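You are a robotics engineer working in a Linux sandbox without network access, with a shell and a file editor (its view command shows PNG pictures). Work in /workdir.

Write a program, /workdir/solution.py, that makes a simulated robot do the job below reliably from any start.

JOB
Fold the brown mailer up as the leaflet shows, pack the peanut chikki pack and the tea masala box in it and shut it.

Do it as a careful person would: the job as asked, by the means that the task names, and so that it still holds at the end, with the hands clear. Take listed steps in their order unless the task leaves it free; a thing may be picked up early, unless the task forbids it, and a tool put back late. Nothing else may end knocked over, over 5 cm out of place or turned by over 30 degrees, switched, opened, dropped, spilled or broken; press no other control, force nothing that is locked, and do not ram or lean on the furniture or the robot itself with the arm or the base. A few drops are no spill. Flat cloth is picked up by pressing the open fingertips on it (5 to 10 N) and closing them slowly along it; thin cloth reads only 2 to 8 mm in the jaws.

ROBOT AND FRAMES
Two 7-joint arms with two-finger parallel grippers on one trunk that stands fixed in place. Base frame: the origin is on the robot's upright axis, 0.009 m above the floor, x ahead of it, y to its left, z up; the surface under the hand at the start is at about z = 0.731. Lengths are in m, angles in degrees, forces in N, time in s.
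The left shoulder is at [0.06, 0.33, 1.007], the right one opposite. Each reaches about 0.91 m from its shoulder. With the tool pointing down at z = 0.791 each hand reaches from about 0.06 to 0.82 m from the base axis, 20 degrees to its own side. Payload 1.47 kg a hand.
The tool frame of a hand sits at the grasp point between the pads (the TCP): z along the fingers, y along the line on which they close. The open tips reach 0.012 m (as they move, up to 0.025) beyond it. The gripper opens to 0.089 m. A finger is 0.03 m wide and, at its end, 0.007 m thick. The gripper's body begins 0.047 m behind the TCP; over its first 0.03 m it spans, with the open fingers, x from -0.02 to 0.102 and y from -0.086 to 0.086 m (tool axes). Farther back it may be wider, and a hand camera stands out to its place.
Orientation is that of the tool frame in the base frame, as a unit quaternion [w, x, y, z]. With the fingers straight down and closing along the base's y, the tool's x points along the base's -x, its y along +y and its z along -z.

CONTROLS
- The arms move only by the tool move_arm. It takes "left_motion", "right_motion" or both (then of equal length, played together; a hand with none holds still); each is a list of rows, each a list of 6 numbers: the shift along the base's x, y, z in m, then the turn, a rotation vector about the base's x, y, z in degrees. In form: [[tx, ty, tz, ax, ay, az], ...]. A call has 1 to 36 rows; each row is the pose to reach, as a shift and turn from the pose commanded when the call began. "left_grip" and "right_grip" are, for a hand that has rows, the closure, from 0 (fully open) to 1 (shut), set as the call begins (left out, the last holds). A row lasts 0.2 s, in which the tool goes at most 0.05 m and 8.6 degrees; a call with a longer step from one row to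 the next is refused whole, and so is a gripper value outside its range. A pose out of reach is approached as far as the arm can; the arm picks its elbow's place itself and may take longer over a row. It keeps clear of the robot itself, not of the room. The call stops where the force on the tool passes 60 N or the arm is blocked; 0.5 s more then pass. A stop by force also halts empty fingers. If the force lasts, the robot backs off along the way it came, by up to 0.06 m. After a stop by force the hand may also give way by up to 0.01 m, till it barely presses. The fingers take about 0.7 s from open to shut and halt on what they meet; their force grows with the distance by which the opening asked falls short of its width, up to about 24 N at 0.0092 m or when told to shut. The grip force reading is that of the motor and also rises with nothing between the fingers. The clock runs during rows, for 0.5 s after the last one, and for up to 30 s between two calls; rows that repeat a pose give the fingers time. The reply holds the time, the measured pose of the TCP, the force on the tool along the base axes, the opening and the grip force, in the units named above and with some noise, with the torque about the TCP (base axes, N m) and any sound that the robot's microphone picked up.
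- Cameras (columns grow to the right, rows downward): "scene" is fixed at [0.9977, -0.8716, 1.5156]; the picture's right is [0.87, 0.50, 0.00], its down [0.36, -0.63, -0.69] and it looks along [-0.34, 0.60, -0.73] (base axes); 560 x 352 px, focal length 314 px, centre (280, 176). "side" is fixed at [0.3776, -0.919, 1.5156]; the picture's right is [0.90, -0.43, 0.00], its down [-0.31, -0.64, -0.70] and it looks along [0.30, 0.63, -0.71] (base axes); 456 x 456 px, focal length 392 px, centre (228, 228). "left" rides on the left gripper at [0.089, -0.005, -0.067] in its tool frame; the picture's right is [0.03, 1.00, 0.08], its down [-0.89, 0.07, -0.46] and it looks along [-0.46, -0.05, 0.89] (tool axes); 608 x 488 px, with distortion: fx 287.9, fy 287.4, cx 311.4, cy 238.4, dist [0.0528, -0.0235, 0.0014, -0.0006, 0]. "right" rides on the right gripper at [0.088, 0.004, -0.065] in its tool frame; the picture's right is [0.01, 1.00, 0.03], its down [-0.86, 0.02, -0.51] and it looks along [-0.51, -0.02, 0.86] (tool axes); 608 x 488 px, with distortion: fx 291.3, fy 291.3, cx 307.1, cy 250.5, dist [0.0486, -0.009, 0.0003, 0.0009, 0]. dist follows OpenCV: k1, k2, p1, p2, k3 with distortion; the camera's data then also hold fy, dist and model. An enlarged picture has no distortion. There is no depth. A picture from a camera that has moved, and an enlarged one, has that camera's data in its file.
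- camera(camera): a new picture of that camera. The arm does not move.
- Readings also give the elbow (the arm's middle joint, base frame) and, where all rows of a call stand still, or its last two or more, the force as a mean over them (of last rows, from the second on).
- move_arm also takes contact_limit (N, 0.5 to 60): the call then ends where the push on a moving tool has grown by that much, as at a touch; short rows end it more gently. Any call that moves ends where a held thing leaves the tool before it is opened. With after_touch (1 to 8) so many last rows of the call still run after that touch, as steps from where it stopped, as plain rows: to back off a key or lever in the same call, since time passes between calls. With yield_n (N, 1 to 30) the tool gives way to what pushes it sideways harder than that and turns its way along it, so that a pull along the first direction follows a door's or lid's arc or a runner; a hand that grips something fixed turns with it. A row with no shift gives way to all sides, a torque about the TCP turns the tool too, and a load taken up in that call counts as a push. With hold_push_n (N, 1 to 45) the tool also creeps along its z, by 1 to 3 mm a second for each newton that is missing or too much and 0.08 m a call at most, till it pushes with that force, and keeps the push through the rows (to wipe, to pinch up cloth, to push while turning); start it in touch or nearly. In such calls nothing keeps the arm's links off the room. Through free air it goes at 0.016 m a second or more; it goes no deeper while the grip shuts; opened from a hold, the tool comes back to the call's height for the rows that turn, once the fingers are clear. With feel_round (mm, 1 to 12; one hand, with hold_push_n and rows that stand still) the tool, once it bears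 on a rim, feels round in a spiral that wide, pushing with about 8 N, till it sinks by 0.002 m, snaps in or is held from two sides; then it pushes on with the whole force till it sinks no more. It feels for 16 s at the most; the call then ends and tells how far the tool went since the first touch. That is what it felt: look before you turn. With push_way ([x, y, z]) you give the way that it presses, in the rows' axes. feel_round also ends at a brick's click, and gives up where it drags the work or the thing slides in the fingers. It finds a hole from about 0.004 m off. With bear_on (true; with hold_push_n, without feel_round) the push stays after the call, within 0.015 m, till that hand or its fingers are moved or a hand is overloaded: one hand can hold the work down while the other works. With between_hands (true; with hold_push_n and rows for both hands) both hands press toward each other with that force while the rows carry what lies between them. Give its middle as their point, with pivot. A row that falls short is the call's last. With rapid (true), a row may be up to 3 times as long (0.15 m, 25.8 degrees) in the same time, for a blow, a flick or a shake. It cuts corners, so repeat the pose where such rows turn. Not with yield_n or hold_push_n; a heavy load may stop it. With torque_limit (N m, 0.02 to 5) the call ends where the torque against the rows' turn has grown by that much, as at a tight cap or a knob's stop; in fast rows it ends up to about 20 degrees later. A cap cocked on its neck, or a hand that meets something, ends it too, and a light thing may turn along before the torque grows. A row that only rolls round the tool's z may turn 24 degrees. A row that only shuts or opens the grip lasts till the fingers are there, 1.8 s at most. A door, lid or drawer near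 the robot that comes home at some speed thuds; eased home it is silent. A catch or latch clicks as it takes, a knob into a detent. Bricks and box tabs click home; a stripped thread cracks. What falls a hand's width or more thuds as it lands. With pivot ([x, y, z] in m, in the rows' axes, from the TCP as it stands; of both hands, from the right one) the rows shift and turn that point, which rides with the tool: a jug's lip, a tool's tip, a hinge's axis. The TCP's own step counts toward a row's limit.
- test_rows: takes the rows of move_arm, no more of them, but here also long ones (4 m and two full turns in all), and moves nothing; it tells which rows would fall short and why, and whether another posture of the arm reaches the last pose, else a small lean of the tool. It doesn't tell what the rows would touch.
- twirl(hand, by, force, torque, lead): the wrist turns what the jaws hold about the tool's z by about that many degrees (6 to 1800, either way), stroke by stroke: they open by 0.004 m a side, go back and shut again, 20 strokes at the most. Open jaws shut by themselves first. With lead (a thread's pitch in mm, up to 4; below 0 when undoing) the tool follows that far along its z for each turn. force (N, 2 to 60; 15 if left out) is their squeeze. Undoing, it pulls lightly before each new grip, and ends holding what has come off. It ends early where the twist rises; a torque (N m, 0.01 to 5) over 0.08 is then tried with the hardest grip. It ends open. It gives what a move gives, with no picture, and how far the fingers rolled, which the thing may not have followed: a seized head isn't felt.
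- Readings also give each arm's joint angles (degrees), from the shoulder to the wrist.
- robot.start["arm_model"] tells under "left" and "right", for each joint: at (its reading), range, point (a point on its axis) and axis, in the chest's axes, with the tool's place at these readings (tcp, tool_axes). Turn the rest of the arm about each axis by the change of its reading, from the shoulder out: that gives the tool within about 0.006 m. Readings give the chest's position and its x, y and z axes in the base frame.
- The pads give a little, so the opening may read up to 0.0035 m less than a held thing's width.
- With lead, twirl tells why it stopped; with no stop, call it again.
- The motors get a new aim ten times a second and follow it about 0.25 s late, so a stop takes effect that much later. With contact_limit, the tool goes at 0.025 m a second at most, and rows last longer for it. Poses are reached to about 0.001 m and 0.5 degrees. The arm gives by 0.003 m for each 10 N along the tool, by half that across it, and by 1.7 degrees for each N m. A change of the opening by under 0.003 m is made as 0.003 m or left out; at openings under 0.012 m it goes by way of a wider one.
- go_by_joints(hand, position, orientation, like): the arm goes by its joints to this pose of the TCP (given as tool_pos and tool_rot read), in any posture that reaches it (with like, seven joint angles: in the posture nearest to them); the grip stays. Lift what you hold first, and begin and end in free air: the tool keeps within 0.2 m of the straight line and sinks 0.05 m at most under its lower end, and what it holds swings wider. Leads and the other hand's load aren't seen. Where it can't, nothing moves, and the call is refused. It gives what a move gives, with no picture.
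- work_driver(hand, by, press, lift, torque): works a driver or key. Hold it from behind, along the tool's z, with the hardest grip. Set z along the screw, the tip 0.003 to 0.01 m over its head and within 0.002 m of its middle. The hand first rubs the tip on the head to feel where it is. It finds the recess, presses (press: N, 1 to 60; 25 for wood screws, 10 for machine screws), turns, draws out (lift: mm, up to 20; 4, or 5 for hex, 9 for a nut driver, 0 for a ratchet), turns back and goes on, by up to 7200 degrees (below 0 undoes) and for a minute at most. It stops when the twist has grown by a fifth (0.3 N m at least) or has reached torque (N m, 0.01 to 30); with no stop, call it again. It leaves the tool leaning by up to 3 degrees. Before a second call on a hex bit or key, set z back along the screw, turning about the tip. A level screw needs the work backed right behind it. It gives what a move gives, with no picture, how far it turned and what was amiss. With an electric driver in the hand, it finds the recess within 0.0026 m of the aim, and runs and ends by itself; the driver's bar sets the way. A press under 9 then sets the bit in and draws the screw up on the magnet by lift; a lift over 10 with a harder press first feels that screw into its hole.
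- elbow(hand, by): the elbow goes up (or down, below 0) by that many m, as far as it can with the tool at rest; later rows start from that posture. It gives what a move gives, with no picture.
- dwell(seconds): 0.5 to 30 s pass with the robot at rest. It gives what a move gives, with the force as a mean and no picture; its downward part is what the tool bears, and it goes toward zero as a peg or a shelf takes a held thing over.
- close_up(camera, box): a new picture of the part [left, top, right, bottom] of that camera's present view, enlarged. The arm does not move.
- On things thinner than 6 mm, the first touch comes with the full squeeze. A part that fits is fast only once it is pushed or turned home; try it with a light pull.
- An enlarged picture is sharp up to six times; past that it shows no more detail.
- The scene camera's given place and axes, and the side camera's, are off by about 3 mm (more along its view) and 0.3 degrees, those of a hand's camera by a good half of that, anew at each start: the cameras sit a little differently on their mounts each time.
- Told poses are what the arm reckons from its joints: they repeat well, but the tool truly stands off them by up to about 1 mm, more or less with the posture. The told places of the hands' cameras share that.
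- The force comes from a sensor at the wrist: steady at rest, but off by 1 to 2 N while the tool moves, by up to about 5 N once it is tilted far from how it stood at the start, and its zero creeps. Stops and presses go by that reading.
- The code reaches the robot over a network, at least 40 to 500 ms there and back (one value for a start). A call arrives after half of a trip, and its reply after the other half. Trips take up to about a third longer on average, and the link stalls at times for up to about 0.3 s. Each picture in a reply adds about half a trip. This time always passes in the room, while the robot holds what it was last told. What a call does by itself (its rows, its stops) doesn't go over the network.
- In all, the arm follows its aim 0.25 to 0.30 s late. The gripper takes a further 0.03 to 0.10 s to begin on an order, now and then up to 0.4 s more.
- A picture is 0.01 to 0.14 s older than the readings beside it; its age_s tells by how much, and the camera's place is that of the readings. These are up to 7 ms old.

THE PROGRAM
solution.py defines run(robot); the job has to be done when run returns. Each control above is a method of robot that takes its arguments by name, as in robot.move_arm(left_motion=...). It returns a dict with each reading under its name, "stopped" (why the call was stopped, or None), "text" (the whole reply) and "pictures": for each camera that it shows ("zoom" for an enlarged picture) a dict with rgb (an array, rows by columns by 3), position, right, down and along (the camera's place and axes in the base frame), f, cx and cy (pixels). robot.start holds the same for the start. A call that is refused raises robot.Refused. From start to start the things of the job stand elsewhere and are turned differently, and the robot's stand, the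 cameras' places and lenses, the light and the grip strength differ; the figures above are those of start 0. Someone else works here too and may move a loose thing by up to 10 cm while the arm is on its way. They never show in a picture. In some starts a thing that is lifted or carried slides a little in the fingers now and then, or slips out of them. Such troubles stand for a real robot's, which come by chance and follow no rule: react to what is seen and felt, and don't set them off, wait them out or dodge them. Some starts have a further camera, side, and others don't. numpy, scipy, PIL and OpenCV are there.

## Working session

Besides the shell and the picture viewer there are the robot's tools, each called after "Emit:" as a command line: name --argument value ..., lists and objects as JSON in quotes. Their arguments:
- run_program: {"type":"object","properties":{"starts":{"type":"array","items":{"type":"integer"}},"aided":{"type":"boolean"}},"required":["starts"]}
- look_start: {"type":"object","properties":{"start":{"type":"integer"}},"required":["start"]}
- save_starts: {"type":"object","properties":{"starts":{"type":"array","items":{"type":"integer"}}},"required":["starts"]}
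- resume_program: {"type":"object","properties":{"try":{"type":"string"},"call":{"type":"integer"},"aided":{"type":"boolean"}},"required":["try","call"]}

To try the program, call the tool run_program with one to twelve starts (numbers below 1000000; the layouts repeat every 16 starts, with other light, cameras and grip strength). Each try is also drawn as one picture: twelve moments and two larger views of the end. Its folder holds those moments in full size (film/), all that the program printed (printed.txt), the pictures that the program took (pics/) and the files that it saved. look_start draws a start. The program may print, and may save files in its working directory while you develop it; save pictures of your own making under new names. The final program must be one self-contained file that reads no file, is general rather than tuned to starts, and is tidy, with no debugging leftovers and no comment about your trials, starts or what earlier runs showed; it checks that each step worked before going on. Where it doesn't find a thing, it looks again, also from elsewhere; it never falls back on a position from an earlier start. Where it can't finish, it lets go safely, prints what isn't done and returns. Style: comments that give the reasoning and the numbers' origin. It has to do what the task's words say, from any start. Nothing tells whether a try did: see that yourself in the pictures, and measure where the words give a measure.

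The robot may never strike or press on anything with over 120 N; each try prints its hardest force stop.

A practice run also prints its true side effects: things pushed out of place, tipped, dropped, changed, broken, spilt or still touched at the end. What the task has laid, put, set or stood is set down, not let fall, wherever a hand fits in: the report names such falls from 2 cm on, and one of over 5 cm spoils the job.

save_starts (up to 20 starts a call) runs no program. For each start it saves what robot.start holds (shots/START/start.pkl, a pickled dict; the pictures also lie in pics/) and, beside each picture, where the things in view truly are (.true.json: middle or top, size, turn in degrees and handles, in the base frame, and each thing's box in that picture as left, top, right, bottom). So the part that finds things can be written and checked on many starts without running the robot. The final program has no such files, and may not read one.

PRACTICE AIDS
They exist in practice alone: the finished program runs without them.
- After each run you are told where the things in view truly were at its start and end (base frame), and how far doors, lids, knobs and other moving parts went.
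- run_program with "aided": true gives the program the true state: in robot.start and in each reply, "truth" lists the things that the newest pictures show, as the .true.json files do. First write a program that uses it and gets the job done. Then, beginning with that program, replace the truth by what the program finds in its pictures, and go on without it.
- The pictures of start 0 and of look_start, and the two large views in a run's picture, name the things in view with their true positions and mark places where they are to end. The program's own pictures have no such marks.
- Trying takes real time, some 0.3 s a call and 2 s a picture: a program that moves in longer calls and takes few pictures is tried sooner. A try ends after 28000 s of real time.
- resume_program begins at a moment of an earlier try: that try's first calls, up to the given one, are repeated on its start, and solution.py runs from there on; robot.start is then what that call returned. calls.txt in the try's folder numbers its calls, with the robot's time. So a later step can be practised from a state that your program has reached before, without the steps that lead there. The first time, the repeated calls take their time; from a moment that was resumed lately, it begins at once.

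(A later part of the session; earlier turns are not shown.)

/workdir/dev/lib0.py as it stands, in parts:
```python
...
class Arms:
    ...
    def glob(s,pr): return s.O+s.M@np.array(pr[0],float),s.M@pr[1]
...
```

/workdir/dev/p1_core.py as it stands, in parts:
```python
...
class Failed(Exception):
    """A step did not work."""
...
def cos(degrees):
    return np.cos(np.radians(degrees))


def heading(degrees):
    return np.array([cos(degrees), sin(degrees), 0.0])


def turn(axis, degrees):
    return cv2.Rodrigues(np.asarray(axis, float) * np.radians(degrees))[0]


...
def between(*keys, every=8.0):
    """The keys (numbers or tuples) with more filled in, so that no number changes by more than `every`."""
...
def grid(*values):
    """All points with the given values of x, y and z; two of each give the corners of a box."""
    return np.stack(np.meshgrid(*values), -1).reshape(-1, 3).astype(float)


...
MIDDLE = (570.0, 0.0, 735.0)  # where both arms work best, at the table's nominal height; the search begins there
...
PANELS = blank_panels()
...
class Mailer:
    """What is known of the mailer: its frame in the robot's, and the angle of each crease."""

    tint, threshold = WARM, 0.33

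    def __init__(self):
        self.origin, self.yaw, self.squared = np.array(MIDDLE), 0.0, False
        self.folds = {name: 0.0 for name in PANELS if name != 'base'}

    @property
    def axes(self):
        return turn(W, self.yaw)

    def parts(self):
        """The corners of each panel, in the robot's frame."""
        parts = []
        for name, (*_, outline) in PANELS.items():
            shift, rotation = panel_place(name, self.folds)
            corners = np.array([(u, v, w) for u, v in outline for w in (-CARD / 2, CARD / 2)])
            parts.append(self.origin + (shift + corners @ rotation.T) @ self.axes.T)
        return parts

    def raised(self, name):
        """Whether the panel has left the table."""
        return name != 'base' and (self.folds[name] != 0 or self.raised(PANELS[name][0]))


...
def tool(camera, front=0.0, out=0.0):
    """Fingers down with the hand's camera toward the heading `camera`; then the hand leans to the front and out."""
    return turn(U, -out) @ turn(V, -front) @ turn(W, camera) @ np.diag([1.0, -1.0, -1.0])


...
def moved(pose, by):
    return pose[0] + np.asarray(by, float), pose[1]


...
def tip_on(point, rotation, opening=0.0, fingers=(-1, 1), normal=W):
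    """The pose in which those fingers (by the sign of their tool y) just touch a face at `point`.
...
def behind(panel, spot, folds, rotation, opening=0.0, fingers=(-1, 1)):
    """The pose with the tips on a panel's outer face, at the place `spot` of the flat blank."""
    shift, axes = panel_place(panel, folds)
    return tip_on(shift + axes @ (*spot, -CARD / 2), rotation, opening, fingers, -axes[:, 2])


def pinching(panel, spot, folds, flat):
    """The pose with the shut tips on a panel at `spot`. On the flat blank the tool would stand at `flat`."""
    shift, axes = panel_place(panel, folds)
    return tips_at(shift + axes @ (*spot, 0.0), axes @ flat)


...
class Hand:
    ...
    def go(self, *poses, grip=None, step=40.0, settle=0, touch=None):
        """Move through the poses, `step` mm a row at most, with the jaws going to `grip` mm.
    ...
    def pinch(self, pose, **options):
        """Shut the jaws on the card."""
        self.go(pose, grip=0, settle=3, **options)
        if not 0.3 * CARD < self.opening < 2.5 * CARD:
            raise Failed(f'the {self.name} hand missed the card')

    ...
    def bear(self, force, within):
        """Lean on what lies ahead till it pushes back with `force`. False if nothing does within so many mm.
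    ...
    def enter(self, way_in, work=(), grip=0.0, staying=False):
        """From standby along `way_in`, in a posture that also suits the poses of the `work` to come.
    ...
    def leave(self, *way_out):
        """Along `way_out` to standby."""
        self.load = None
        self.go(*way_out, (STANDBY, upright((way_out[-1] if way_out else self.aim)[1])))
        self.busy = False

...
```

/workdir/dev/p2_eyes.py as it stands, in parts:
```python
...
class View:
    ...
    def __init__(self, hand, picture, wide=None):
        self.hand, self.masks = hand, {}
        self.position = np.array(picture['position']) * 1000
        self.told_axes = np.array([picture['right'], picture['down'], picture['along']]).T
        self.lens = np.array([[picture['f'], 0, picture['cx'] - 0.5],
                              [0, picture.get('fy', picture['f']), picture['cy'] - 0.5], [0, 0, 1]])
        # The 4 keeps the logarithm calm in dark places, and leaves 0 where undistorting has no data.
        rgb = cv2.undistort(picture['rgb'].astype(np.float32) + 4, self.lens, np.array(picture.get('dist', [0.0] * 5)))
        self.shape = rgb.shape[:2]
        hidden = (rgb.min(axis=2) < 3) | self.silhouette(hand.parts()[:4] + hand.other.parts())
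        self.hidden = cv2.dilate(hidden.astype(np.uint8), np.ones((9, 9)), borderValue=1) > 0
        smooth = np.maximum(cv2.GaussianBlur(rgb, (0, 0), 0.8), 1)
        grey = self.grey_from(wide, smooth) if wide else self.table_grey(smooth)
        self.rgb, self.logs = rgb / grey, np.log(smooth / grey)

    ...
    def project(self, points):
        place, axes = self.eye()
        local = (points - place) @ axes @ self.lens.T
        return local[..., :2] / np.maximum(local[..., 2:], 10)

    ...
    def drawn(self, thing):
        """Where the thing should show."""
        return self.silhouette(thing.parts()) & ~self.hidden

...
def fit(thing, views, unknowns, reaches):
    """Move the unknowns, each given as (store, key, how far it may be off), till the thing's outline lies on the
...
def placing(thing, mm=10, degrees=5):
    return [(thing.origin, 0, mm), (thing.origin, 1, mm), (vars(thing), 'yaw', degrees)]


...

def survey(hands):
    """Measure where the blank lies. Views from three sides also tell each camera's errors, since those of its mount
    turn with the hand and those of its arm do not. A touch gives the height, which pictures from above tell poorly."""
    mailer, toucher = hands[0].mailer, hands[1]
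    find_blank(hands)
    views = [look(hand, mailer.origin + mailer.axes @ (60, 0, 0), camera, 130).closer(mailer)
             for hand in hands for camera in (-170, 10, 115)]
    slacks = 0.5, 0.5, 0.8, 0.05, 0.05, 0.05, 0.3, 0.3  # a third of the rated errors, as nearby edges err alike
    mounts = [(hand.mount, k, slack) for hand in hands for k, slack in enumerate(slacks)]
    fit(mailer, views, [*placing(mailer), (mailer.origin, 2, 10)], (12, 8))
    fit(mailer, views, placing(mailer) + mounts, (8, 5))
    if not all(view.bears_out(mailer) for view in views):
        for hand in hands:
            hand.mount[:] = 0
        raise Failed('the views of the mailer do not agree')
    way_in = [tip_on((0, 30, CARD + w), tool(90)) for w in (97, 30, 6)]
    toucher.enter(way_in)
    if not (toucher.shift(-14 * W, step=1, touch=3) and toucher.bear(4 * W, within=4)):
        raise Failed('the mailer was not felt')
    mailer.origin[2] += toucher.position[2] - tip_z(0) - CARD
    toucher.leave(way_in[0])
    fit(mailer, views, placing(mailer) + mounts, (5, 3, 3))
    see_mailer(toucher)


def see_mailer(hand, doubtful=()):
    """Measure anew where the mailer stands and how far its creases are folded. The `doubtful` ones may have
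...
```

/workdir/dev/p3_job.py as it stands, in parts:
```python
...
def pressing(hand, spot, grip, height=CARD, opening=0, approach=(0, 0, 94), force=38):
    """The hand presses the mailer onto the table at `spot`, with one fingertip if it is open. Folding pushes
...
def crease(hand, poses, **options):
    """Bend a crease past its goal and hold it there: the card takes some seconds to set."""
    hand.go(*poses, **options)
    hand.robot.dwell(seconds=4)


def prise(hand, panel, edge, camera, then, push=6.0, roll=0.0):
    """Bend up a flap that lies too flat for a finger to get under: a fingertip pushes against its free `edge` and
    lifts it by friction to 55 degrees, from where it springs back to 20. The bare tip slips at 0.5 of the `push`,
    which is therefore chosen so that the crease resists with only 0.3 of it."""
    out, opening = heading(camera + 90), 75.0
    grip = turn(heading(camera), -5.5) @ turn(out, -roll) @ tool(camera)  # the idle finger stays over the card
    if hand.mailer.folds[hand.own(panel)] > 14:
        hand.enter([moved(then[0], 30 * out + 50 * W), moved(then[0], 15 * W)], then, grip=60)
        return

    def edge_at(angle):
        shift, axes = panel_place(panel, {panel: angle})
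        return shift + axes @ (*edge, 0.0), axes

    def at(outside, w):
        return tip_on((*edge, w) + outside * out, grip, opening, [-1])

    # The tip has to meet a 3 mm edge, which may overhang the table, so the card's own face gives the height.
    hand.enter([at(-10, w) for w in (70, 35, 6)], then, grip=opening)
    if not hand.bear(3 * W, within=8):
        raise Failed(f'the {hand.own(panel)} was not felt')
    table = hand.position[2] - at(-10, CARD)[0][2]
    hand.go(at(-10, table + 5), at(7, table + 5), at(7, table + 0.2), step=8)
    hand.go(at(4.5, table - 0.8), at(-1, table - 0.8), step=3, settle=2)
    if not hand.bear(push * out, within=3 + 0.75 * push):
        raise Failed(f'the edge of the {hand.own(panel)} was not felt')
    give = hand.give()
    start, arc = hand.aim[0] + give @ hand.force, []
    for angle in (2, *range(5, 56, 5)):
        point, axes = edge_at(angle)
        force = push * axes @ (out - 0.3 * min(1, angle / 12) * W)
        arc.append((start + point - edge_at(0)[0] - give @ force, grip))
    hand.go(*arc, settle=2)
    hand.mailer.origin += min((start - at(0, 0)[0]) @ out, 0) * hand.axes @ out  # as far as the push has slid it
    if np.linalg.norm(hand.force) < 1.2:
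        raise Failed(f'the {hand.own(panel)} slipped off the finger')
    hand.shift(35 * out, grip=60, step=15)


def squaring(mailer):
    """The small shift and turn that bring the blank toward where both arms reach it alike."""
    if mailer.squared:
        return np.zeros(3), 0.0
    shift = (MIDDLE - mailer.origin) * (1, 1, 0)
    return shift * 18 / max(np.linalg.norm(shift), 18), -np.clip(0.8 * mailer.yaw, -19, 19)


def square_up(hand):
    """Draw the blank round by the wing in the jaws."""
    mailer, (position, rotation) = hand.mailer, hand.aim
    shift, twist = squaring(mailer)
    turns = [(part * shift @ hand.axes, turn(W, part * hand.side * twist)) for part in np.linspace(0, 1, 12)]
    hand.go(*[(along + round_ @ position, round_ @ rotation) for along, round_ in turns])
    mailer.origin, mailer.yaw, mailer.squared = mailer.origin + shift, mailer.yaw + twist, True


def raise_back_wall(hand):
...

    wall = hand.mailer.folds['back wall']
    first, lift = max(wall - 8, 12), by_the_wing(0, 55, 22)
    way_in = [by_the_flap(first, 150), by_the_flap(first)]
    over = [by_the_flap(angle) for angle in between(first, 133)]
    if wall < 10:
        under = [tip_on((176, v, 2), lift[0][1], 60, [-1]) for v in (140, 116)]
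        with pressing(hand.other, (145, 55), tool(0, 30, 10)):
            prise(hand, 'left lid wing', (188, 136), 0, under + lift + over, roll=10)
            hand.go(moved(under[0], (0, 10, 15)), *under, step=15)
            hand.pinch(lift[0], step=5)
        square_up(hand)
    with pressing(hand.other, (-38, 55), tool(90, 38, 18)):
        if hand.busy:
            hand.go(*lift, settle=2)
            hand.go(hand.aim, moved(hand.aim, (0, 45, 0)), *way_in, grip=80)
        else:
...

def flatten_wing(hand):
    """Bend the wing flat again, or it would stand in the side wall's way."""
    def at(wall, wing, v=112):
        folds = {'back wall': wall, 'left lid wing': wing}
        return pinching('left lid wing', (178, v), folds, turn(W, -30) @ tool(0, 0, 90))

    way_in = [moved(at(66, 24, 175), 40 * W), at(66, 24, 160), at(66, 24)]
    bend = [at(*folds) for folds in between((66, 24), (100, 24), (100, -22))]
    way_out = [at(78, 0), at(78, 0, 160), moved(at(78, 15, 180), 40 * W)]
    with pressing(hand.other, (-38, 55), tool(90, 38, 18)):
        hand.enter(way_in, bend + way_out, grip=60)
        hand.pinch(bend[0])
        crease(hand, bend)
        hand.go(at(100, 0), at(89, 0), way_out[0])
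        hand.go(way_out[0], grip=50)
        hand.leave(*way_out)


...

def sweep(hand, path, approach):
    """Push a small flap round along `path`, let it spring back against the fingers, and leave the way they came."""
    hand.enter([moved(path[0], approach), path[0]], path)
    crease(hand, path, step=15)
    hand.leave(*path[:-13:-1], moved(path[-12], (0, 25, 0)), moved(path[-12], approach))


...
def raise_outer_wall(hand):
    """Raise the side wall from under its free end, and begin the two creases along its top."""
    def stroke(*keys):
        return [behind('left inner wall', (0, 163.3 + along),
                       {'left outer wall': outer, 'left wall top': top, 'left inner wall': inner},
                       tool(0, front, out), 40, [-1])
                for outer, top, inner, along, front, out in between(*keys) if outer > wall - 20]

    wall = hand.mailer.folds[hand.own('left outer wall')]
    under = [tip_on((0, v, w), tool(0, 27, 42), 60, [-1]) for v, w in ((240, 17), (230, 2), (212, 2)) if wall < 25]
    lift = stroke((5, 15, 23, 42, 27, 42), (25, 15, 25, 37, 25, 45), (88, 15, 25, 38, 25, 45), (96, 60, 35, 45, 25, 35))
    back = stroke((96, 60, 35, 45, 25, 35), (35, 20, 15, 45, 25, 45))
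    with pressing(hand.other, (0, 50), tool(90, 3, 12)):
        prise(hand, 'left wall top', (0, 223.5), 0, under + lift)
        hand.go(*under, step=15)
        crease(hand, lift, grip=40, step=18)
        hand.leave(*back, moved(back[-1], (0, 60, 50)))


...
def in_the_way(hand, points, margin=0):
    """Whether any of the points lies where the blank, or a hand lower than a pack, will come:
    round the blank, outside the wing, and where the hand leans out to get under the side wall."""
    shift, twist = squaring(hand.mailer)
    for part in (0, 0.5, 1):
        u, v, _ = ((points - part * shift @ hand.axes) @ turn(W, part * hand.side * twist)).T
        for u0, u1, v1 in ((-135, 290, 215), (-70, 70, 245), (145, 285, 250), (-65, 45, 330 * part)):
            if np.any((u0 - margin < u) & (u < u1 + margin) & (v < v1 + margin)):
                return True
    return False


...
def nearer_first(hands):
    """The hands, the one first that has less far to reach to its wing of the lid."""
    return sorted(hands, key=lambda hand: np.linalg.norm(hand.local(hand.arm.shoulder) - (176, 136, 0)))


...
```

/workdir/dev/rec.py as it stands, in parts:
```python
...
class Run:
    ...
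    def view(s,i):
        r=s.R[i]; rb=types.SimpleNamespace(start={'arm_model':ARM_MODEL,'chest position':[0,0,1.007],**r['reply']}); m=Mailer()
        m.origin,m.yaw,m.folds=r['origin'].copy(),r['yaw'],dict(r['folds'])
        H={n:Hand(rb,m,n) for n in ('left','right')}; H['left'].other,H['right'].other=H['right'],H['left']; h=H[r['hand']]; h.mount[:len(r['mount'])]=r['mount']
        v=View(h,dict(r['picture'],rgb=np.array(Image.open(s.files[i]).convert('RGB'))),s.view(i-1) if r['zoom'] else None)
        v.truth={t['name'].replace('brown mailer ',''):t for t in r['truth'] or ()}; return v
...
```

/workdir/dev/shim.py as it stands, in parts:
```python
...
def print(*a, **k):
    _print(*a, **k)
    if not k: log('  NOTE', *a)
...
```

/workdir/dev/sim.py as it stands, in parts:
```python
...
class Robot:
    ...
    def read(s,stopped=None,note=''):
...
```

View /tmp/d168.png

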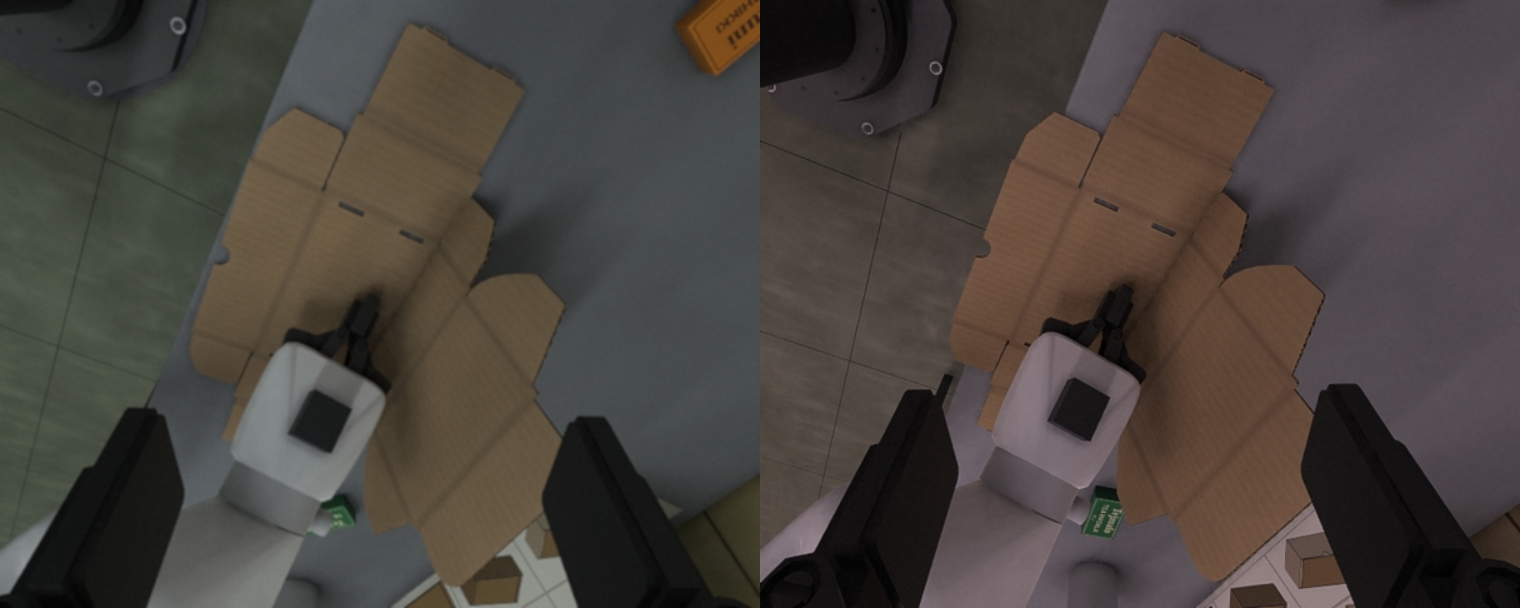

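```bash
cd /workdir; cp dev/p3_job.py dev/p3_job_v70.py; cp dev/p2_eyes.py dev/p2_eyes_v70.py; cp dev/p1_core.py dev/p1_core_v70.py; cat > /tmp/edge.py <<'E'
import sys,time,re; sys.path.insert(0,'/workdir/dev')
from rec import *
def find_edge(mailer, views):
    covered=[v.hidden | (cv2.dilate(v.drawn(mailer).astype(np.uint8), np.ones((7,7)))>0) for v in views]
    def contrast(line):
        x,angle=line; steps=[]
        points=(x,mailer.origin[1],mailer.origin[2])+grid((-3,3),np.arange(-400,401,10),0).reshape(-1,2,3)@turn(W,angle).T
        for v,c in zip(views,covered):
            px=v.project(points); px=px[~v.at(c,px).any(axis=1)]
            steps+=list(np.linalg.norm(np.diff(v.at(v.logs,px),axis=1),axis=(1,2)))
        return np.minimum(steps,.3).sum()/max(len(steps),100)
    L=list(product(mailer.origin[0]+np.arange(-260,-40,3),np.arange(-25,25.1,1)))
    S=np.array([contrast(l) for l in L]); best=L[S.argmax()]
    other=max(s for l,s in zip(L,S) if abs(l[0]-best[0])>12 or abs(l[1]-best[1])>4)
    return best,S.max(),other
seen=set(); ims=[]
ds=sorted(glob.glob('/workdir/runs/*/rec.pkl'))[::-1]; todo=[]
for d in ds:
    name=d.split('/')[-2]; st=name.split('_')[1]
    if st in seen: continue
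    try: r=Run(name)
    except Exception as e: continue
    zs=[i for i,x in enumerate(r.R) if x['zoom'] and x['by'][1] in('survey','<listcomp>')][:6]
    if len(zs)<6: continue
    seen.add(st); todo.append((int(st[5:])%16,name,r,zs))
for lay,name,r,zs in sorted(todo,key=lambda t:t[:2]):
    vs=[r.view(i-1) for i in zs]; m=vs[0].hand.mailer
    nx=r.R[zs[-1]+1]; m.origin,m.yaw=nx['origin'].copy(),nx['yaw']
    t=time.time(); (x,a),s,o=find_edge(m,vs); t=time.time()-t
    n=heading(a); sh,tw=squaring(m)
    oh=[(np.array([x,m.origin[1],0])-(m.origin+sh+turn(W,m.yaw+tw)@(-117,v,0)))@n for v in (32,-32)]
    print(lay,name,m.origin[:2].round(),'yaw %.0f'%m.yaw,'edge x %.0f a %.0f'%(x,a),'score %.2f next %.2f'%(s,o),'inside %.0f'%((m.origin[0]-x)*cos(a)),'rel yaw after %.0f'%(m.yaw+tw-a),'overhang L R',np.round(oh),'%.1fs'%t)
    if len(ims)<=lay:
        v=vs[0]; im=np.clip(v.rgb*110,0,255).astype(np.uint8).copy()
        for p in v.project((x,m.origin[1],m.origin[2])+grid(0,np.arange(-400,401,20),0)@turn(W,a).T): cv2.circle(im,tuple(int(q) for q in p),3,(255,0,0),-1)
        ims.append(cv2.resize(im,(380,305)))
while len(ims)%4: ims.append(ims[0]*0)
Image.fromarray(np.vstack([np.hstack(ims[k:k+4]) for k in range(0,len(ims),4)])).save('/tmp/edge.png')
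E
python3 /tmp/edge.py
```

```text
0 041_start96 [580. -34.] yaw 3 edge x 494 a -6 score 0.23 next 0.13 inside 86 rel yaw after 7 overhang L R [41. 34.] 2.2s
0 070_start160 [579. -33.] yaw 3 edge x 493 a -5 score 0.24 next 0.14 inside 86 rel yaw after 6 overhang L R [40. 34.] 2.3s
1 039_start1 [594. -35.] yaw -21 edge x 460 a -3 score 0.25 next 0.11 inside 134 rel yaw after -1 overhang L R [-6. -5.] 2.3s
1 068_start161 [594. -35.] yaw -21 edge x 460 a -3 score 0.24 next 0.12 inside 134 rel yaw after -1 overhang L R [-6. -5.] 2.2s
2 039_start18 [556. 120.] yaw -4 edge x 452 a 4 score 0.26 next 0.14 inside 104 rel yaw after -5 overhang L R [ 9. 15.] 2.0s
2 065_start130 [556. 120.] yaw -5 edge x 452 a 4 score 0.25 next 0.14 inside 104 rel yaw after -5 overhang L R [ 9. 15.] 2.1s
2 070_start162 [556. 119.] yaw -4 edge x 452 a 4 score 0.22 next 0.14 inside 104 rel yaw after -5 overhang L R [ 9. 15.] 2.2s
3 038_start3 [598.  19.] yaw 17 edge x 470 a 3 score 0.28 next 0.13 inside 128 rel yaw after 0 overhang L R [5. 4.] 2.7s
3 048_start115 [597.  20.] yaw 17 edge x 472 a 3 score 0.28 next 0.12 inside 125 rel yaw after 0 overhang L R [7. 7.] 2.3s
3 068_start163 [597.  18.] yaw 17 edge x 472 a 3 score 0.26 next 0.13 inside 125 rel yaw after 0 overhang L R [8. 8.] 2.1s
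4 039_start20 [603. -74.] yaw -20 edge x 481 a -3 score 0.28 next 0.13 inside 122 rel yaw after -1 overhang L R [3. 4.] 2.2s
4 068_start164 [602. -74.] yaw -20 edge x 480 a -2 score 0.24 next 0.12 inside 122 rel yaw after -2 overhang L R [2. 4.] 2.2s
5 037_start5 [614. -14.] yaw -25 edge x 495 a 1 score 0.23 next 0.14 inside 119 rel yaw after -7 overhang L R [10. 18.] 2.5s
5 048_start117 [614. -13.] yaw -25 edge x 492 a 1 score 0.29 next 0.15 inside 122 rel yaw after -7 overhang L R [ 7. 15.] 2.1s
5 061_start133 [615. -14.] yaw -25 edge x 496 a 1 score 0.28 next 0.14 inside 119 rel yaw after -7 overhang L R [10. 18.] 2.2s
5 065_start149 [614. -14.] yaw -25 edge x 495 a 1 score 0.29 next 0.15 inside 119 rel yaw after -7 overhang L R [10. 18.] 2.2s
6 039_start6 [588.  19.] yaw 3 edge x 481 a -4 score 0.26 next 0.15 inside 107 rel yaw after 5 overhang L R [24. 19.] 2.2s
6 068_start166 [588.  19.] yaw 3 edge x 484 a -4 score 0.23 next 0.15 inside 104 rel yaw after 5 overhang L R [27. 22.] 2.2s
7 039_start7 [594. -67.] yaw -34 edge x 478 a -7 score 0.25 next 0.13 inside 115 rel yaw after -8 overhang L R [ 4. 13.] 2.1s
7 068_start167 [595. -65.] yaw -34 edge x 479 a -7 score 0.28 next 0.14 inside 115 rel yaw after -8 overhang L R [ 4. 14.] 2.1s
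8 038_start8 [594. -42.] yaw 13 edge x 463 a -2 score 0.29 next 0.13 inside 131 rel yaw after 5 overhang L R [-2. -7.] 2.1s
8 048_start120 [594. -43.] yaw 13 edge x 463 a -2 score 0.28 next 0.11 inside 131 rel yaw after 5 overhang L R [-3. -8.] 2.6s
8 070_start168 [593. -42.] yaw 13 edge x 459 a -2 score 0.25 next 0.11 inside 134 rel yaw after 5 overhang L R [ -6. -11.] 2.1s
9 041_start105 [564. -44.] yaw -7 edge x 478 a -7 score 0.25 next 0.15 inside 85 rel yaw after 6 overhang L R [34. 28.] 2.7s
9 048_start121 [563. -43.] yaw -7 edge x 477 a -7 score 0.26 next 0.16 inside 85 rel yaw after 6 overhang L R [34. 27.] 2.3s
9 061_start137 [563. -44.] yaw -7 edge x 474 a -7 score 0.26 next 0.16 inside 88 rel yaw after 6 overhang L R [31. 24.] 2.3s
9 070_start169 [562. -44.] yaw -7 edge x 476 a -7 score 0.25 next 0.15 inside 85 rel yaw after 6 overhang L R [33. 27.] 2.2s
10 041_start106 [595.  18.] yaw 0 edge x 491 a -1 score 0.24 next 0.12 inside 104 rel yaw after 1 overhang L R [28. 27.] 2.2s
10 061_start138 [595.  19.] yaw -0 edge x 491 a -1 score 0.25 next 0.11 inside 104 rel yaw after 1 overhang L R [28. 27.] 2.2s
10 070_start170 [596.  19.] yaw -0 edge x 492 a -1 score 0.26 next 0.12 inside 104 rel yaw after 1 overhang L R [28. 27.] 2.0s
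11 041_start107 [581.  -8.] yaw -17 edge x 489 a 0 score 0.25 next 0.16 inside 92 rel yaw after -3 overhang L R [34. 38.] 2.1s
11 065_start155 [582. -10.] yaw -16 edge x 490 a 0 score 0.26 next 0.15 inside 92 rel yaw after -3 overhang L R [35. 38.] 2.3s
12 041_start108 [593. -21.] yaw 10 edge x 474 a -2 score 0.28 next 0.13 inside 119 rel yaw after 4 overhang L R [14.  9.] 2.1s
12 070_start172 [593. -20.] yaw 10 edge x 474 a -2 score 0.27 next 0.12 inside 119 rel yaw after 4 overhang L R [14. 10.] 2.2s
13 041_start29 [589. -73.] yaw 18 edge x 488 a -5 score 0.28 next 0.13 inside 101 rel yaw after 9 overhang L R [26. 16.] 2.1s
13 061_start141 [589. -74.] yaw 17 edge x 488 a -5 score 0.27 next 0.13 inside 101 rel yaw after 8 overhang L R [26. 16.] 2.1s
14 036_start14 [576.   8.] yaw 1 edge x 466 a -2 score 0.22 next 0.14 inside 110 rel yaw after 2 overhang L R [14. 12.] 2.3s
14 048_start126 [576.   7.] yaw 1 edge x 466 a -2 score 0.26 next 0.15 inside 110 rel yaw after 2 overhang L R [14. 11.] 2.5s
14 061_start142 [577.   9.] yaw 2 edge x 467 a -2 score 0.29 next 0.16 inside 110 rel yaw after 2 overhang L R [15. 12.] 2.2s
15 036_start15 [594.  49.] yaw -42 edge x 472 a 5 score 0.27 next 0.14 inside 122 rel yaw after -28 overhang L R [-24.   6.] 2.2s
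15 048_start127 [596.  48.] yaw -42 edge x 477 a 5 score 0.29 next 0.14 inside 119 rel yaw after -28 overhang L R [-21.  10.] 2.2s
15 065_start143 [596.  48.] yaw -42 edge x 477 a 5 score 0.27 next 0.14 inside 119 rel yaw after -28 overhang L R [-21.  10.] 2.1s
```

View /tmp/edge.png

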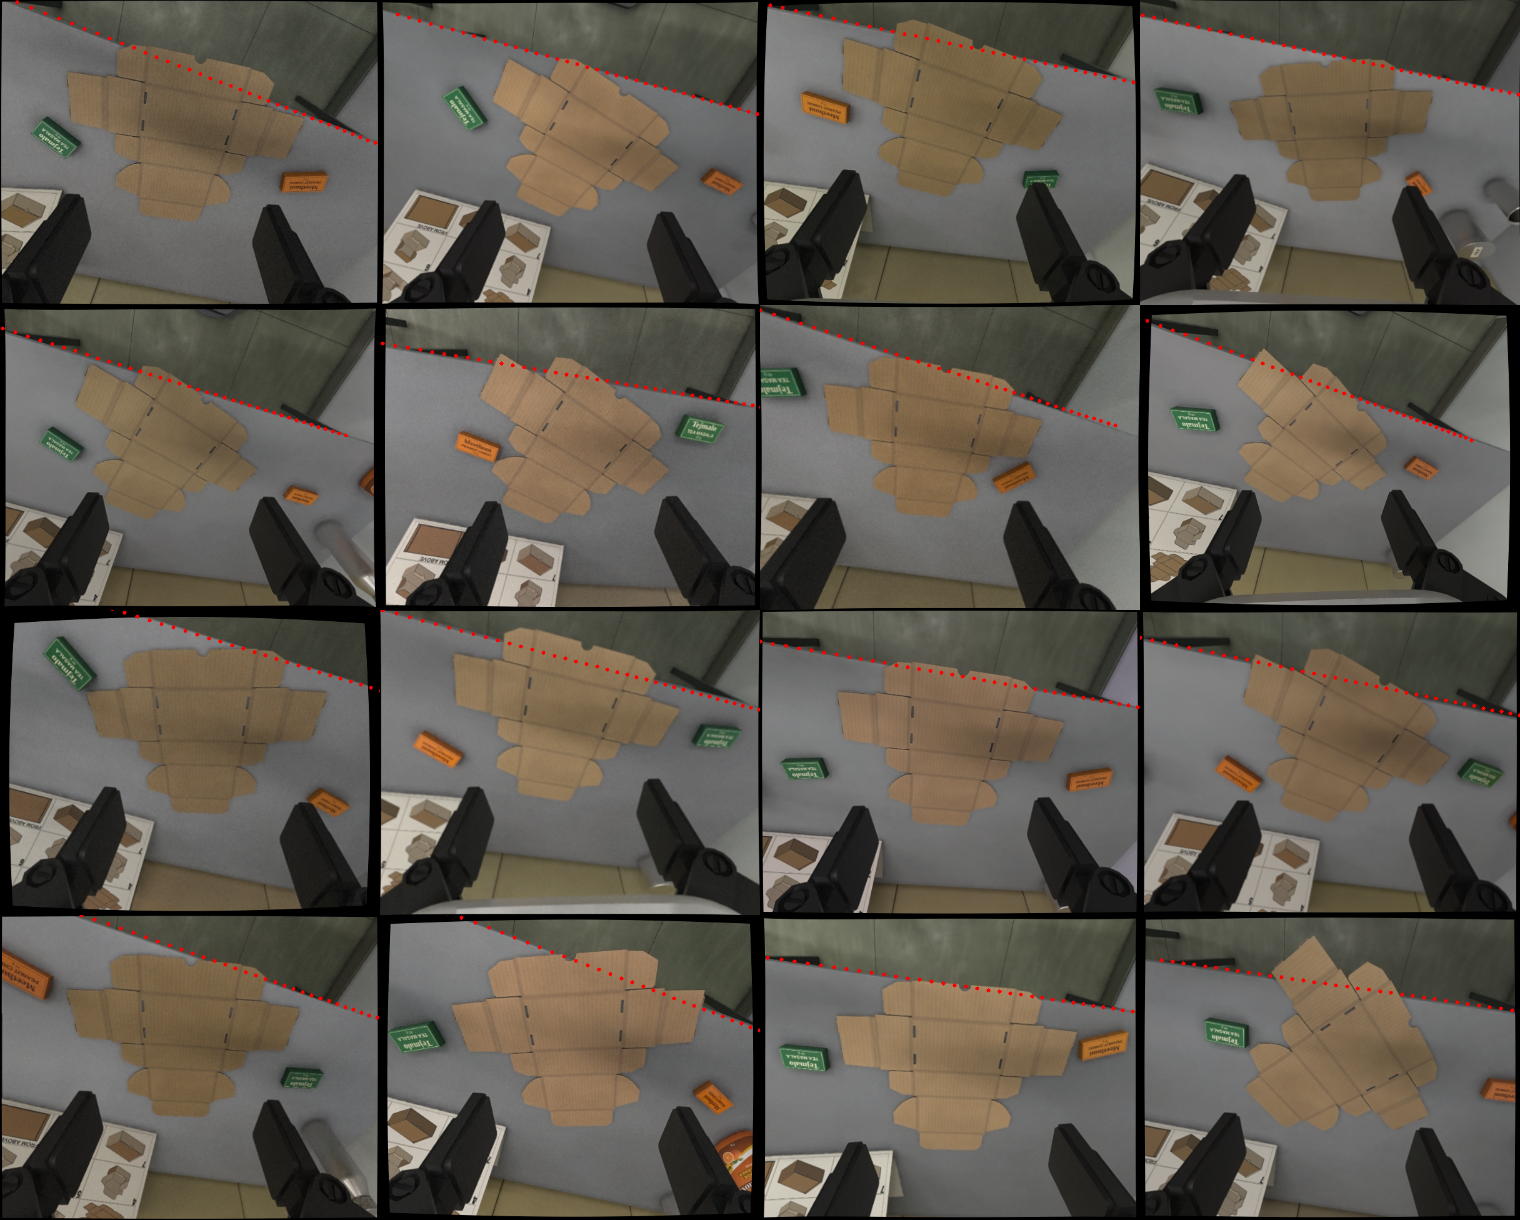

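```bash
cd /workdir && python3 - <<'E'
def sub(p,*pairs):
    s=open(p).read()
    for a,b in pairs:
        assert s.count(a)==1,a
        s=s.replace(a,b)
    open(p,'w').write(s)
sub('dev/p1_core.py',
('''    """What is known of the mailer: its frame in the robot's, and the angle of each crease."""
''','''    """What is known of the mailer: its frame in the robot's, the angle of each crease, and where the table ends."""
'''),
('''        self.folds = {name: 0.0 for name in PANELS if name != 'base'}
''','''        self.folds = {name: 0.0 for name in PANELS if name != 'base'}
        self.table_edge = self.outward = None  # a point of the table's front edge, and the way off the table there
'''))
sub('dev/p2_eyes.py',
("        self.hand, self.masks = hand, {}\n","        self.hand, self.wide, self.masks = hand, wide, {}\n"),
('''def survey(hands):
''','''def find_table_edge(mailer, views):
    """The table's front edge is the line at its height across which the colour changes most in all the views."""
    covered = [view.hidden | (cv2.dilate(view.drawn(mailer).astype(np.uint8), np.ones((7, 7))) > 0) for view in views]
    pairs = grid((-3, 3), np.arange(-400, 401, 10), 0).reshape(-1, 2, 3)

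    def contrast(line):
        (point, angle), steps = line, []
        for view, mask in zip(views, covered):
            pixels = view.project(point + pairs @ turn(W, angle).T)
            colours = view.at(view.logs, pixels[~view.at(mask, pixels).any(axis=1)])
            steps.extend(np.linalg.norm(colours[:, 0] - colours[:, 1], axis=1))
        return np.minimum(steps, 0.3).sum() / max(len(steps), 100)  # capped, so that black things count no more

    edge = max(product(mailer.origin + grid(np.arange(-260, -40, 3), 0, 0), range(-25, 26)), key=contrast)
    if contrast(edge) < 0.12:  # half the step from table to floor
        raise Failed("the table's edge was not found")
    mailer.table_edge, mailer.outward = edge[0], -heading(edge[1])


def survey(hands):
'''),
('''    fit(mailer, views, placing(mailer) + mounts, (5, 3, 3))
''','''    fit(mailer, views, placing(mailer) + mounts, (5, 3, 3))
    find_table_edge(mailer, [view.wide for view in views])
'''))
s=open('dev/p3_job.py').read()
old_sq=s[s.index('def squaring(mailer):'):s.index('def square_up(hand):')]
old_fw=s[s.index('def flatten_wing(hand):'):s.index('def sweep(hand')]
sub('dev/p3_job.py',
(old_sq,'''def overhang(hand, shift=0.0, twist=0.0):
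    """How far the flat front wall stands out over the table's edge where the hand lifts it, after a shift and turn."""
    mailer = hand.mailer
    return (mailer.origin + shift + turn(W, twist) @ hand.axes @ (-117, 32, 0) - mailer.table_edge) @ mailer.outward


def squaring(hand):
    """The small shift and turn that bring the blank, once, toward where both arms reach it alike, and that leave
    its front wall 18 mm over the table's edge: 8 for a fingertip to get under it, and 10 to spare."""
    mailer, shift, twist = hand.mailer, np.zeros(3), 0.0
    if not mailer.squared:
        shift = (MIDDLE - mailer.origin) * (1, 1, 0)
        shift, twist = shift * 18 / max(np.linalg.norm(shift), 18), -np.clip(0.8 * mailer.yaw, -19, 19)
    return shift + max(18 - overhang(hand, shift, twist), 0) * mailer.outward, twist


'''),
("    shift, twist = squaring(mailer)\n","    shift, twist = squaring(hand)\n"),
("    shift, twist = squaring(hand.mailer)\n","    shift, twist = (np.zeros(3), 0) if hand.mailer.squared else squaring(nearer_first((hand, hand.other))[0])\n"),
(old_fw,'''def at_wing(wall, wing, v=112):
    """The pose that pinches the lid's wing from the side while the back wall stands."""
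    folds = {'back wall': wall, 'left lid wing': wing}
    return pinching('left lid wing', (178, v), folds, turn(W, -30) @ tool(0, 0, 90))


def flatten_wing(hand):
    """Bend the wing flat again, or it would stand in the side wall's way."""
    way_in = [moved(at_wing(66, 24, 175), 40 * W), at_wing(66, 24, 160), at_wing(66, 24)]
    bend = [at_wing(*folds) for folds in between((66, 24), (100, 24), (100, -22))]
    way_out = [at_wing(78, 0), at_wing(78, 0, 160), moved(at_wing(78, 15, 180), 40 * W)]
    with pressing(hand.other, (-38, 55), tool(90, 38, 18)):
        hand.enter(way_in, bend + way_out, grip=60)
        hand.pinch(bend[0])
        crease(hand, bend)
        hand.go(at_wing(100, 0), at_wing(89, 0), way_out[0])
        hand.go(way_out[0], grip=50)
        hand.leave(*way_out)


def draw_forward(hand):
    """Draw a blank that has moved away from the table's edge back there, by its raised wing."""
    wall = hand.mailer.folds['back wall']
    way_in = [moved(at_wing(wall, 15, 180), 40 * W), at_wing(wall, 5, 160), at_wing(wall, 5)]
    hand.enter(way_in, grip=50)
    hand.pinch(way_in[-1])
    square_up(hand)
    hand.go(hand.aim, grip=50)
    hand.leave(*way_in[::-1])
    see_mailer(hand)


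def raise_front_wall(hand):
    """A leaning finger gets under the wall where it overhangs the table, lifts it and pushes it over."""
    wall, path = hand.mailer.folds['front wall'], []
    if wall < 42:
        path = [tip_on((u, 32, w), tool(90, 25), 60, [-1]) for u, w in ((-126, -9), (-113, -9), (-110.5, 2), (-106, 3))]
        if overhang(hand) < 10:
            draw_forward(hand)
    keys = (22, 25, 0), (60, 15, 12), (135, 6, 15)
    path += [behind('front wall', (-104, 32), {'front wall': angle}, tool(90, front, out), 60, [-1])
             for angle, front, out in between(*keys) if angle > min(wall - 30, 45)]
    with pressing(hand.other, (27, 35), tool(115, 0, 12)):
        hand.enter([moved(path[0], (-10, 0, 80)), moved(path[0], (-3, 0, 20)), path[0]], path, grip=60)
        crease(hand, path, step=15)
        hand.leave(*path[:-13:-1], moved(path[-12], (-30, 0, 20)), moved(path[-12], (-40, 0, 80)))


'''),
('''def prise(hand, panel, edge, camera, then, push=6.0, roll=0.0):
    """Bend up a flap that lies too flat for a finger to get under: a fingertip pushes against its free `edge` and
    lifts it by friction to 55 degrees, from where it springs back to 20. The bare tip slips at 0.5 of the `push`,
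    which is therefore chosen so that the crease resists with only 0.3 of it."""
    out, opening = heading(camera + 90), 75.0
''','''def prise(hand, panel, edge, then, roll=0.0):
    """Bend up a flap that lies too flat for a finger to get under: a fingertip pushes against its free `edge` and
    lifts it by friction to 55 degrees, from where it springs back to 20. The bare tip slips at 0.5 of its push,
    which is therefore chosen so that the crease resists with only 0.3 of it."""
    push, opening = 6.0, 75.0
'''),
("    grip = turn(heading(camera), -5.5) @ turn(out, -roll) @ tool(camera)  # the idle","    grip = turn(U, -5.5) @ tool(0, roll)  # the idle"),
("moved(then[0], 30 * out + 50 * W)","moved(then[0], (0, 30, 50))"),
("(*edge, w) + outside * out,","(*edge, w) + outside * V,"),
("hand.bear(push * out, within=3 + 0.75 * push)","hand.bear(push * V, within=7.5)"),
("push * axes @ (out - 0.3","push * axes @ (V - 0.3"),
("min((start - at(0, 0)[0]) @ out, 0) * hand.axes @ out","min((start - at(0, 0)[0]) @ V, 0) * hand.axes @ V"),
("hand.shift(35 * out,","hand.shift(35 * V,"),
("(188, 136), 0, under","(188, 136), under"),
("(0, 223.5), 0, under","(0, 223.5), under"),
)
E
cat dev/p1_core.py dev/p2_eyes.py dev/p3_job.py | awk 'length>120{print NR": "length}'; sed -n '/^def prise/,/^def overhang/p' dev/p3_job.py; cat dev/loc.py; sed -n 36,60p dev/sim.py | cut -c1-260; cat dev/all.sh
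```

```text
def prise(hand, panel, edge, then, roll=0.0):
    """Bend up a flap that lies too flat for a finger to get under: a fingertip pushes against its free `edge` and
    lifts it by friction to 55 degrees, from where it springs back to 20. The bare tip slips at 0.5 of its push,
    which is therefore chosen so that the crease resists with only 0.3 of it."""
    push, opening = 6.0, 75.0
    grip = turn(U, -5.5) @ tool(0, roll)  # the idle finger stays over the card
    if hand.mailer.folds[hand.own(panel)] > 14:
        hand.enter([moved(then[0], (0, 30, 50)), moved(then[0], 15 * W)], then, grip=60)
        return

    def edge_at(angle):
        shift, axes = panel_place(panel, {panel: angle})
        return shift + axes @ (*edge, 0.0), axes

    def at(outside, w):
        return tip_on((*edge, w) + outside * V, grip, opening, [-1])

    # The tip has to meet a 3 mm edge, which may overhang the table, so the card's own face gives the height.
    hand.enter([at(-10, w) for w in (70, 35, 6)], then, grip=opening)
    if not hand.bear(3 * W, within=8):
        raise Failed(f'the {hand.own(panel)} was not felt')
    table = hand.position[2] - at(-10, CARD)[0][2]
    hand.go(at(-10, table + 5), at(7, table + 5), at(7, table + 0.2), step=8)
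    hand.go(at(4.5, table - 0.8), at(-1, table - 0.8), step=3, settle=2)
    if not hand.bear(push * V, within=7.5):
        raise Failed(f'the edge of the {hand.own(panel)} was not felt')
    give = hand.give()
    start, arc = hand.aim[0] + give @ hand.force, []
    for angle in (2, *range(5, 56, 5)):
        point, axes = edge_at(angle)
        force = push * axes @ (V - 0.3 * min(1, angle / 12) * W)
        arc.append((start + point - edge_at(0)[0] - give @ force, grip))
    hand.go(*arc, settle=2)
    hand.mailer.origin += min((start - at(0, 0)[0]) @ V, 0) * hand.axes @ V  # as far as the push has slid it
    if np.linalg.norm(hand.force) < 1.2:
        raise Failed(f'the {hand.own(panel)} slipped off the finger')
    hand.shift(35 * V, grip=60, step=15)


def overhang(hand, shift=0.0, twist=0.0):
"run solution.py in my local sim: loc.py START [film t0 dt n az el] ; options k=v"
import sys,os; sys.path.insert(0,'/workdir/dev'); sys.path.insert(0,'/workdir'); os.makedirs('/tmp/loc%s'%sys.argv[1],exist_ok=True); os.chdir('/tmp/loc%s'%sys.argv[1])
import sim, solution, traceback
kw={a.split('=')[0]:eval(a.split('=')[1]) for a in sys.argv[2:] if '=' in a}; film=kw.pop('film',None); quiet=kw.pop('q',0); since=kw.pop('since',0)
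v=kw.pop('v',1); sim.Robot.eyes=kw.pop('eyes',0); sim.Robot.trace=kw.pop('trace',None); until=kw.pop('until',9999); sim.Robot.opt=kw.pop('opt',{}); r=sim.Robot(int(sys.argv[1]),**kw); r.verbose=v
if 1:
    mv=r.move_arm
    def move(**k):
        if r._n>=until: raise KeyboardInterrupt
        r.film=[r.d.time+film[2]*.5,film[2],str(r._n+1),*film[3:]] if film and film[0]<=r._n+1<=film[1] else None
        return mv(**k)
    r.move_arm=move
try: solution.run(r)
except KeyboardInterrupt: pass
except Exception: traceback.print_exc(limit=-2)
for l in open('log.txt'):
    if l[0]=='#' and (int(l[1:].split()[0])<since or quiet and not any(x in l for x in ('reach','stopped','.knuckle','.body','.cam','.xbox','.stalk','.wrist','.fore','.upper'))): continue
    print(l.rstrip()[:230])
print('t',r.d.time)
if r.frames: r.frames=r.frames[:20]; r.sheet(4)
import pickle; pickle.dump((r.swept,r.gn,r.th['brown mailer']),open('swept.pkl','wb'))
    P=panels()
    def panel(n):
        par,piv,ax,polys,L=P[n]
        x='<body name="%s" %s>'%(n,'pos="%s" euler="0 0 %g"'%(f([c[0],c[1],zt+.0015]),yaw) if par is None else '')
        x+='<freejoint/>' if par is None else '<joint name="%s" pos="%s 0" axis="%s 0" range="-100 172" armature="2e-5" damping="%g" frictionloss="%g" solreffriction=".004 1" solimpfriction=".999 .9999 .001" solimplimit=".99 .999 .001" solreflimit=".004 1"/>'%
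        for i,p in enumerate(polys): x+='<geom name="%s:%d" %s density="170" friction="%g" rgba=".66 .56 .44 1"/>'%(n,i,mesh([(a,b,z) for a,b in p for z in (-1.5,1.5)]),mu_card)
        return x+''.join(panel(k) for k in P if P[k][0]==n)+'</body>'
    w='<geom name="table" type="plane" size="2 2 1" pos="0 0 %g" friction=".3" rgba=".45 .47 .5 1"/>'%zt+panel('base')
    for n,col in (('peanut chikki pack','.8 .48 .2 1'),('tea masala box','.26 .38 .28 1')):
        t=th[n]
        if away: t['centre']=[.58,np.sign(t['centre'][1]-c[1])*.4+c[1]]
        w+='<body name="%s" pos="%s" euler="0 0 %g"><freejoint/><geom name="%s" type="box" size="%s" mass=".06" friction=".4" rgba="%s"/></body>'%(n,f([t['centre'][0],t['centre'][1],zt+t['size'][2]/2]),t['yaw'],n,f(np.array(t['size'])/2),col)
    for h,bit in (('left',2),('right',4)):
        m=st['arm_model'][h]; pt=np.array(m['point'])+[0,0,1.007]; tcp=np.array(m['tcp'])+[0,0,1.007]
        R=Rot.from_matrix(np.array(m['tool_axes']).T); q=R.as_quat()[[3,0,1,2]]; zax=R.as_matrix()[:,2]
        col='contype="%d" conaffinity="%d"'%(bit,7-bit); W=col+' rgba=".9 .9 .9 1" mass="0" friction=".5"'; B=col+' rgba=".2 .2 .2 1" friction=".6"'
        for i in range(7):
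            w+='<body name="%s%d" gravcomp="1"><inertial pos="%s" mass="1" diaginertia=".003 .003 .003"/><joint name="%s%d" pos="%s" axis="%s" ref="%g" armature=".1"/>'%(h,i,f(pt[i]),h,i,f(pt[i]),f(m['axis'][i]),m['at'][i])
            kp=[1500,1500,1000,1000,1000,800,800][i]*.88; act.append('<position joint="%s%d" kp="%g" kv="%g"/>'%(h,i,kp,kp*.1))
            if i==2: w+='<geom name="%s upper" type="capsule" fromto="%s %s" size=".055" %s/>'%(h,f(pt[1]),f(pt[3]),W)
            if i==4: w+='<geom name="%s fore" type="capsule" fromto="%s %s" size=".05" %s/>'%(h,f(pt[3]),f(pt[5]),W)
            if i==5: w+='<geom name="%s wrist" type="capsule" fromto="%s %s" size=".042" %s/>'%(h,f(pt[6]-.03*zax),f(pt[6]-.11*zax),W)
        w+='<body name="%s tool" gravcomp="1" pos="%s" quat="%s"><inertial pos="0 0 0" mass="1" diaginertia=".003 .003 .003"/>'%(h,f(tcp),f(q))
        for a,k in zip(np.eye(3),(5900,5900,3000)): w+='<joint type="slide" axis="%s" stiffness="%g" damping="%g"/>'%(f(a),k,k*.05)
        for a in np.eye(3): w+='<joint axis="%s" stiffness="34" damping="2"/>'%f(a)
# all.sh "starts" options... : local sim on several layouts, two at a time
cd /workdir; S=$1; shift
echo $S | tr ' ' '\n' | OMP_NUM_THREADS=1 OPENBLAS_NUM_THREADS=1 xargs -P2 -I{} sh -c "python3 dev/loc.py {} $* > /tmp/out{}.txt 2>&1"
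python3 dev/sum.py $S
```

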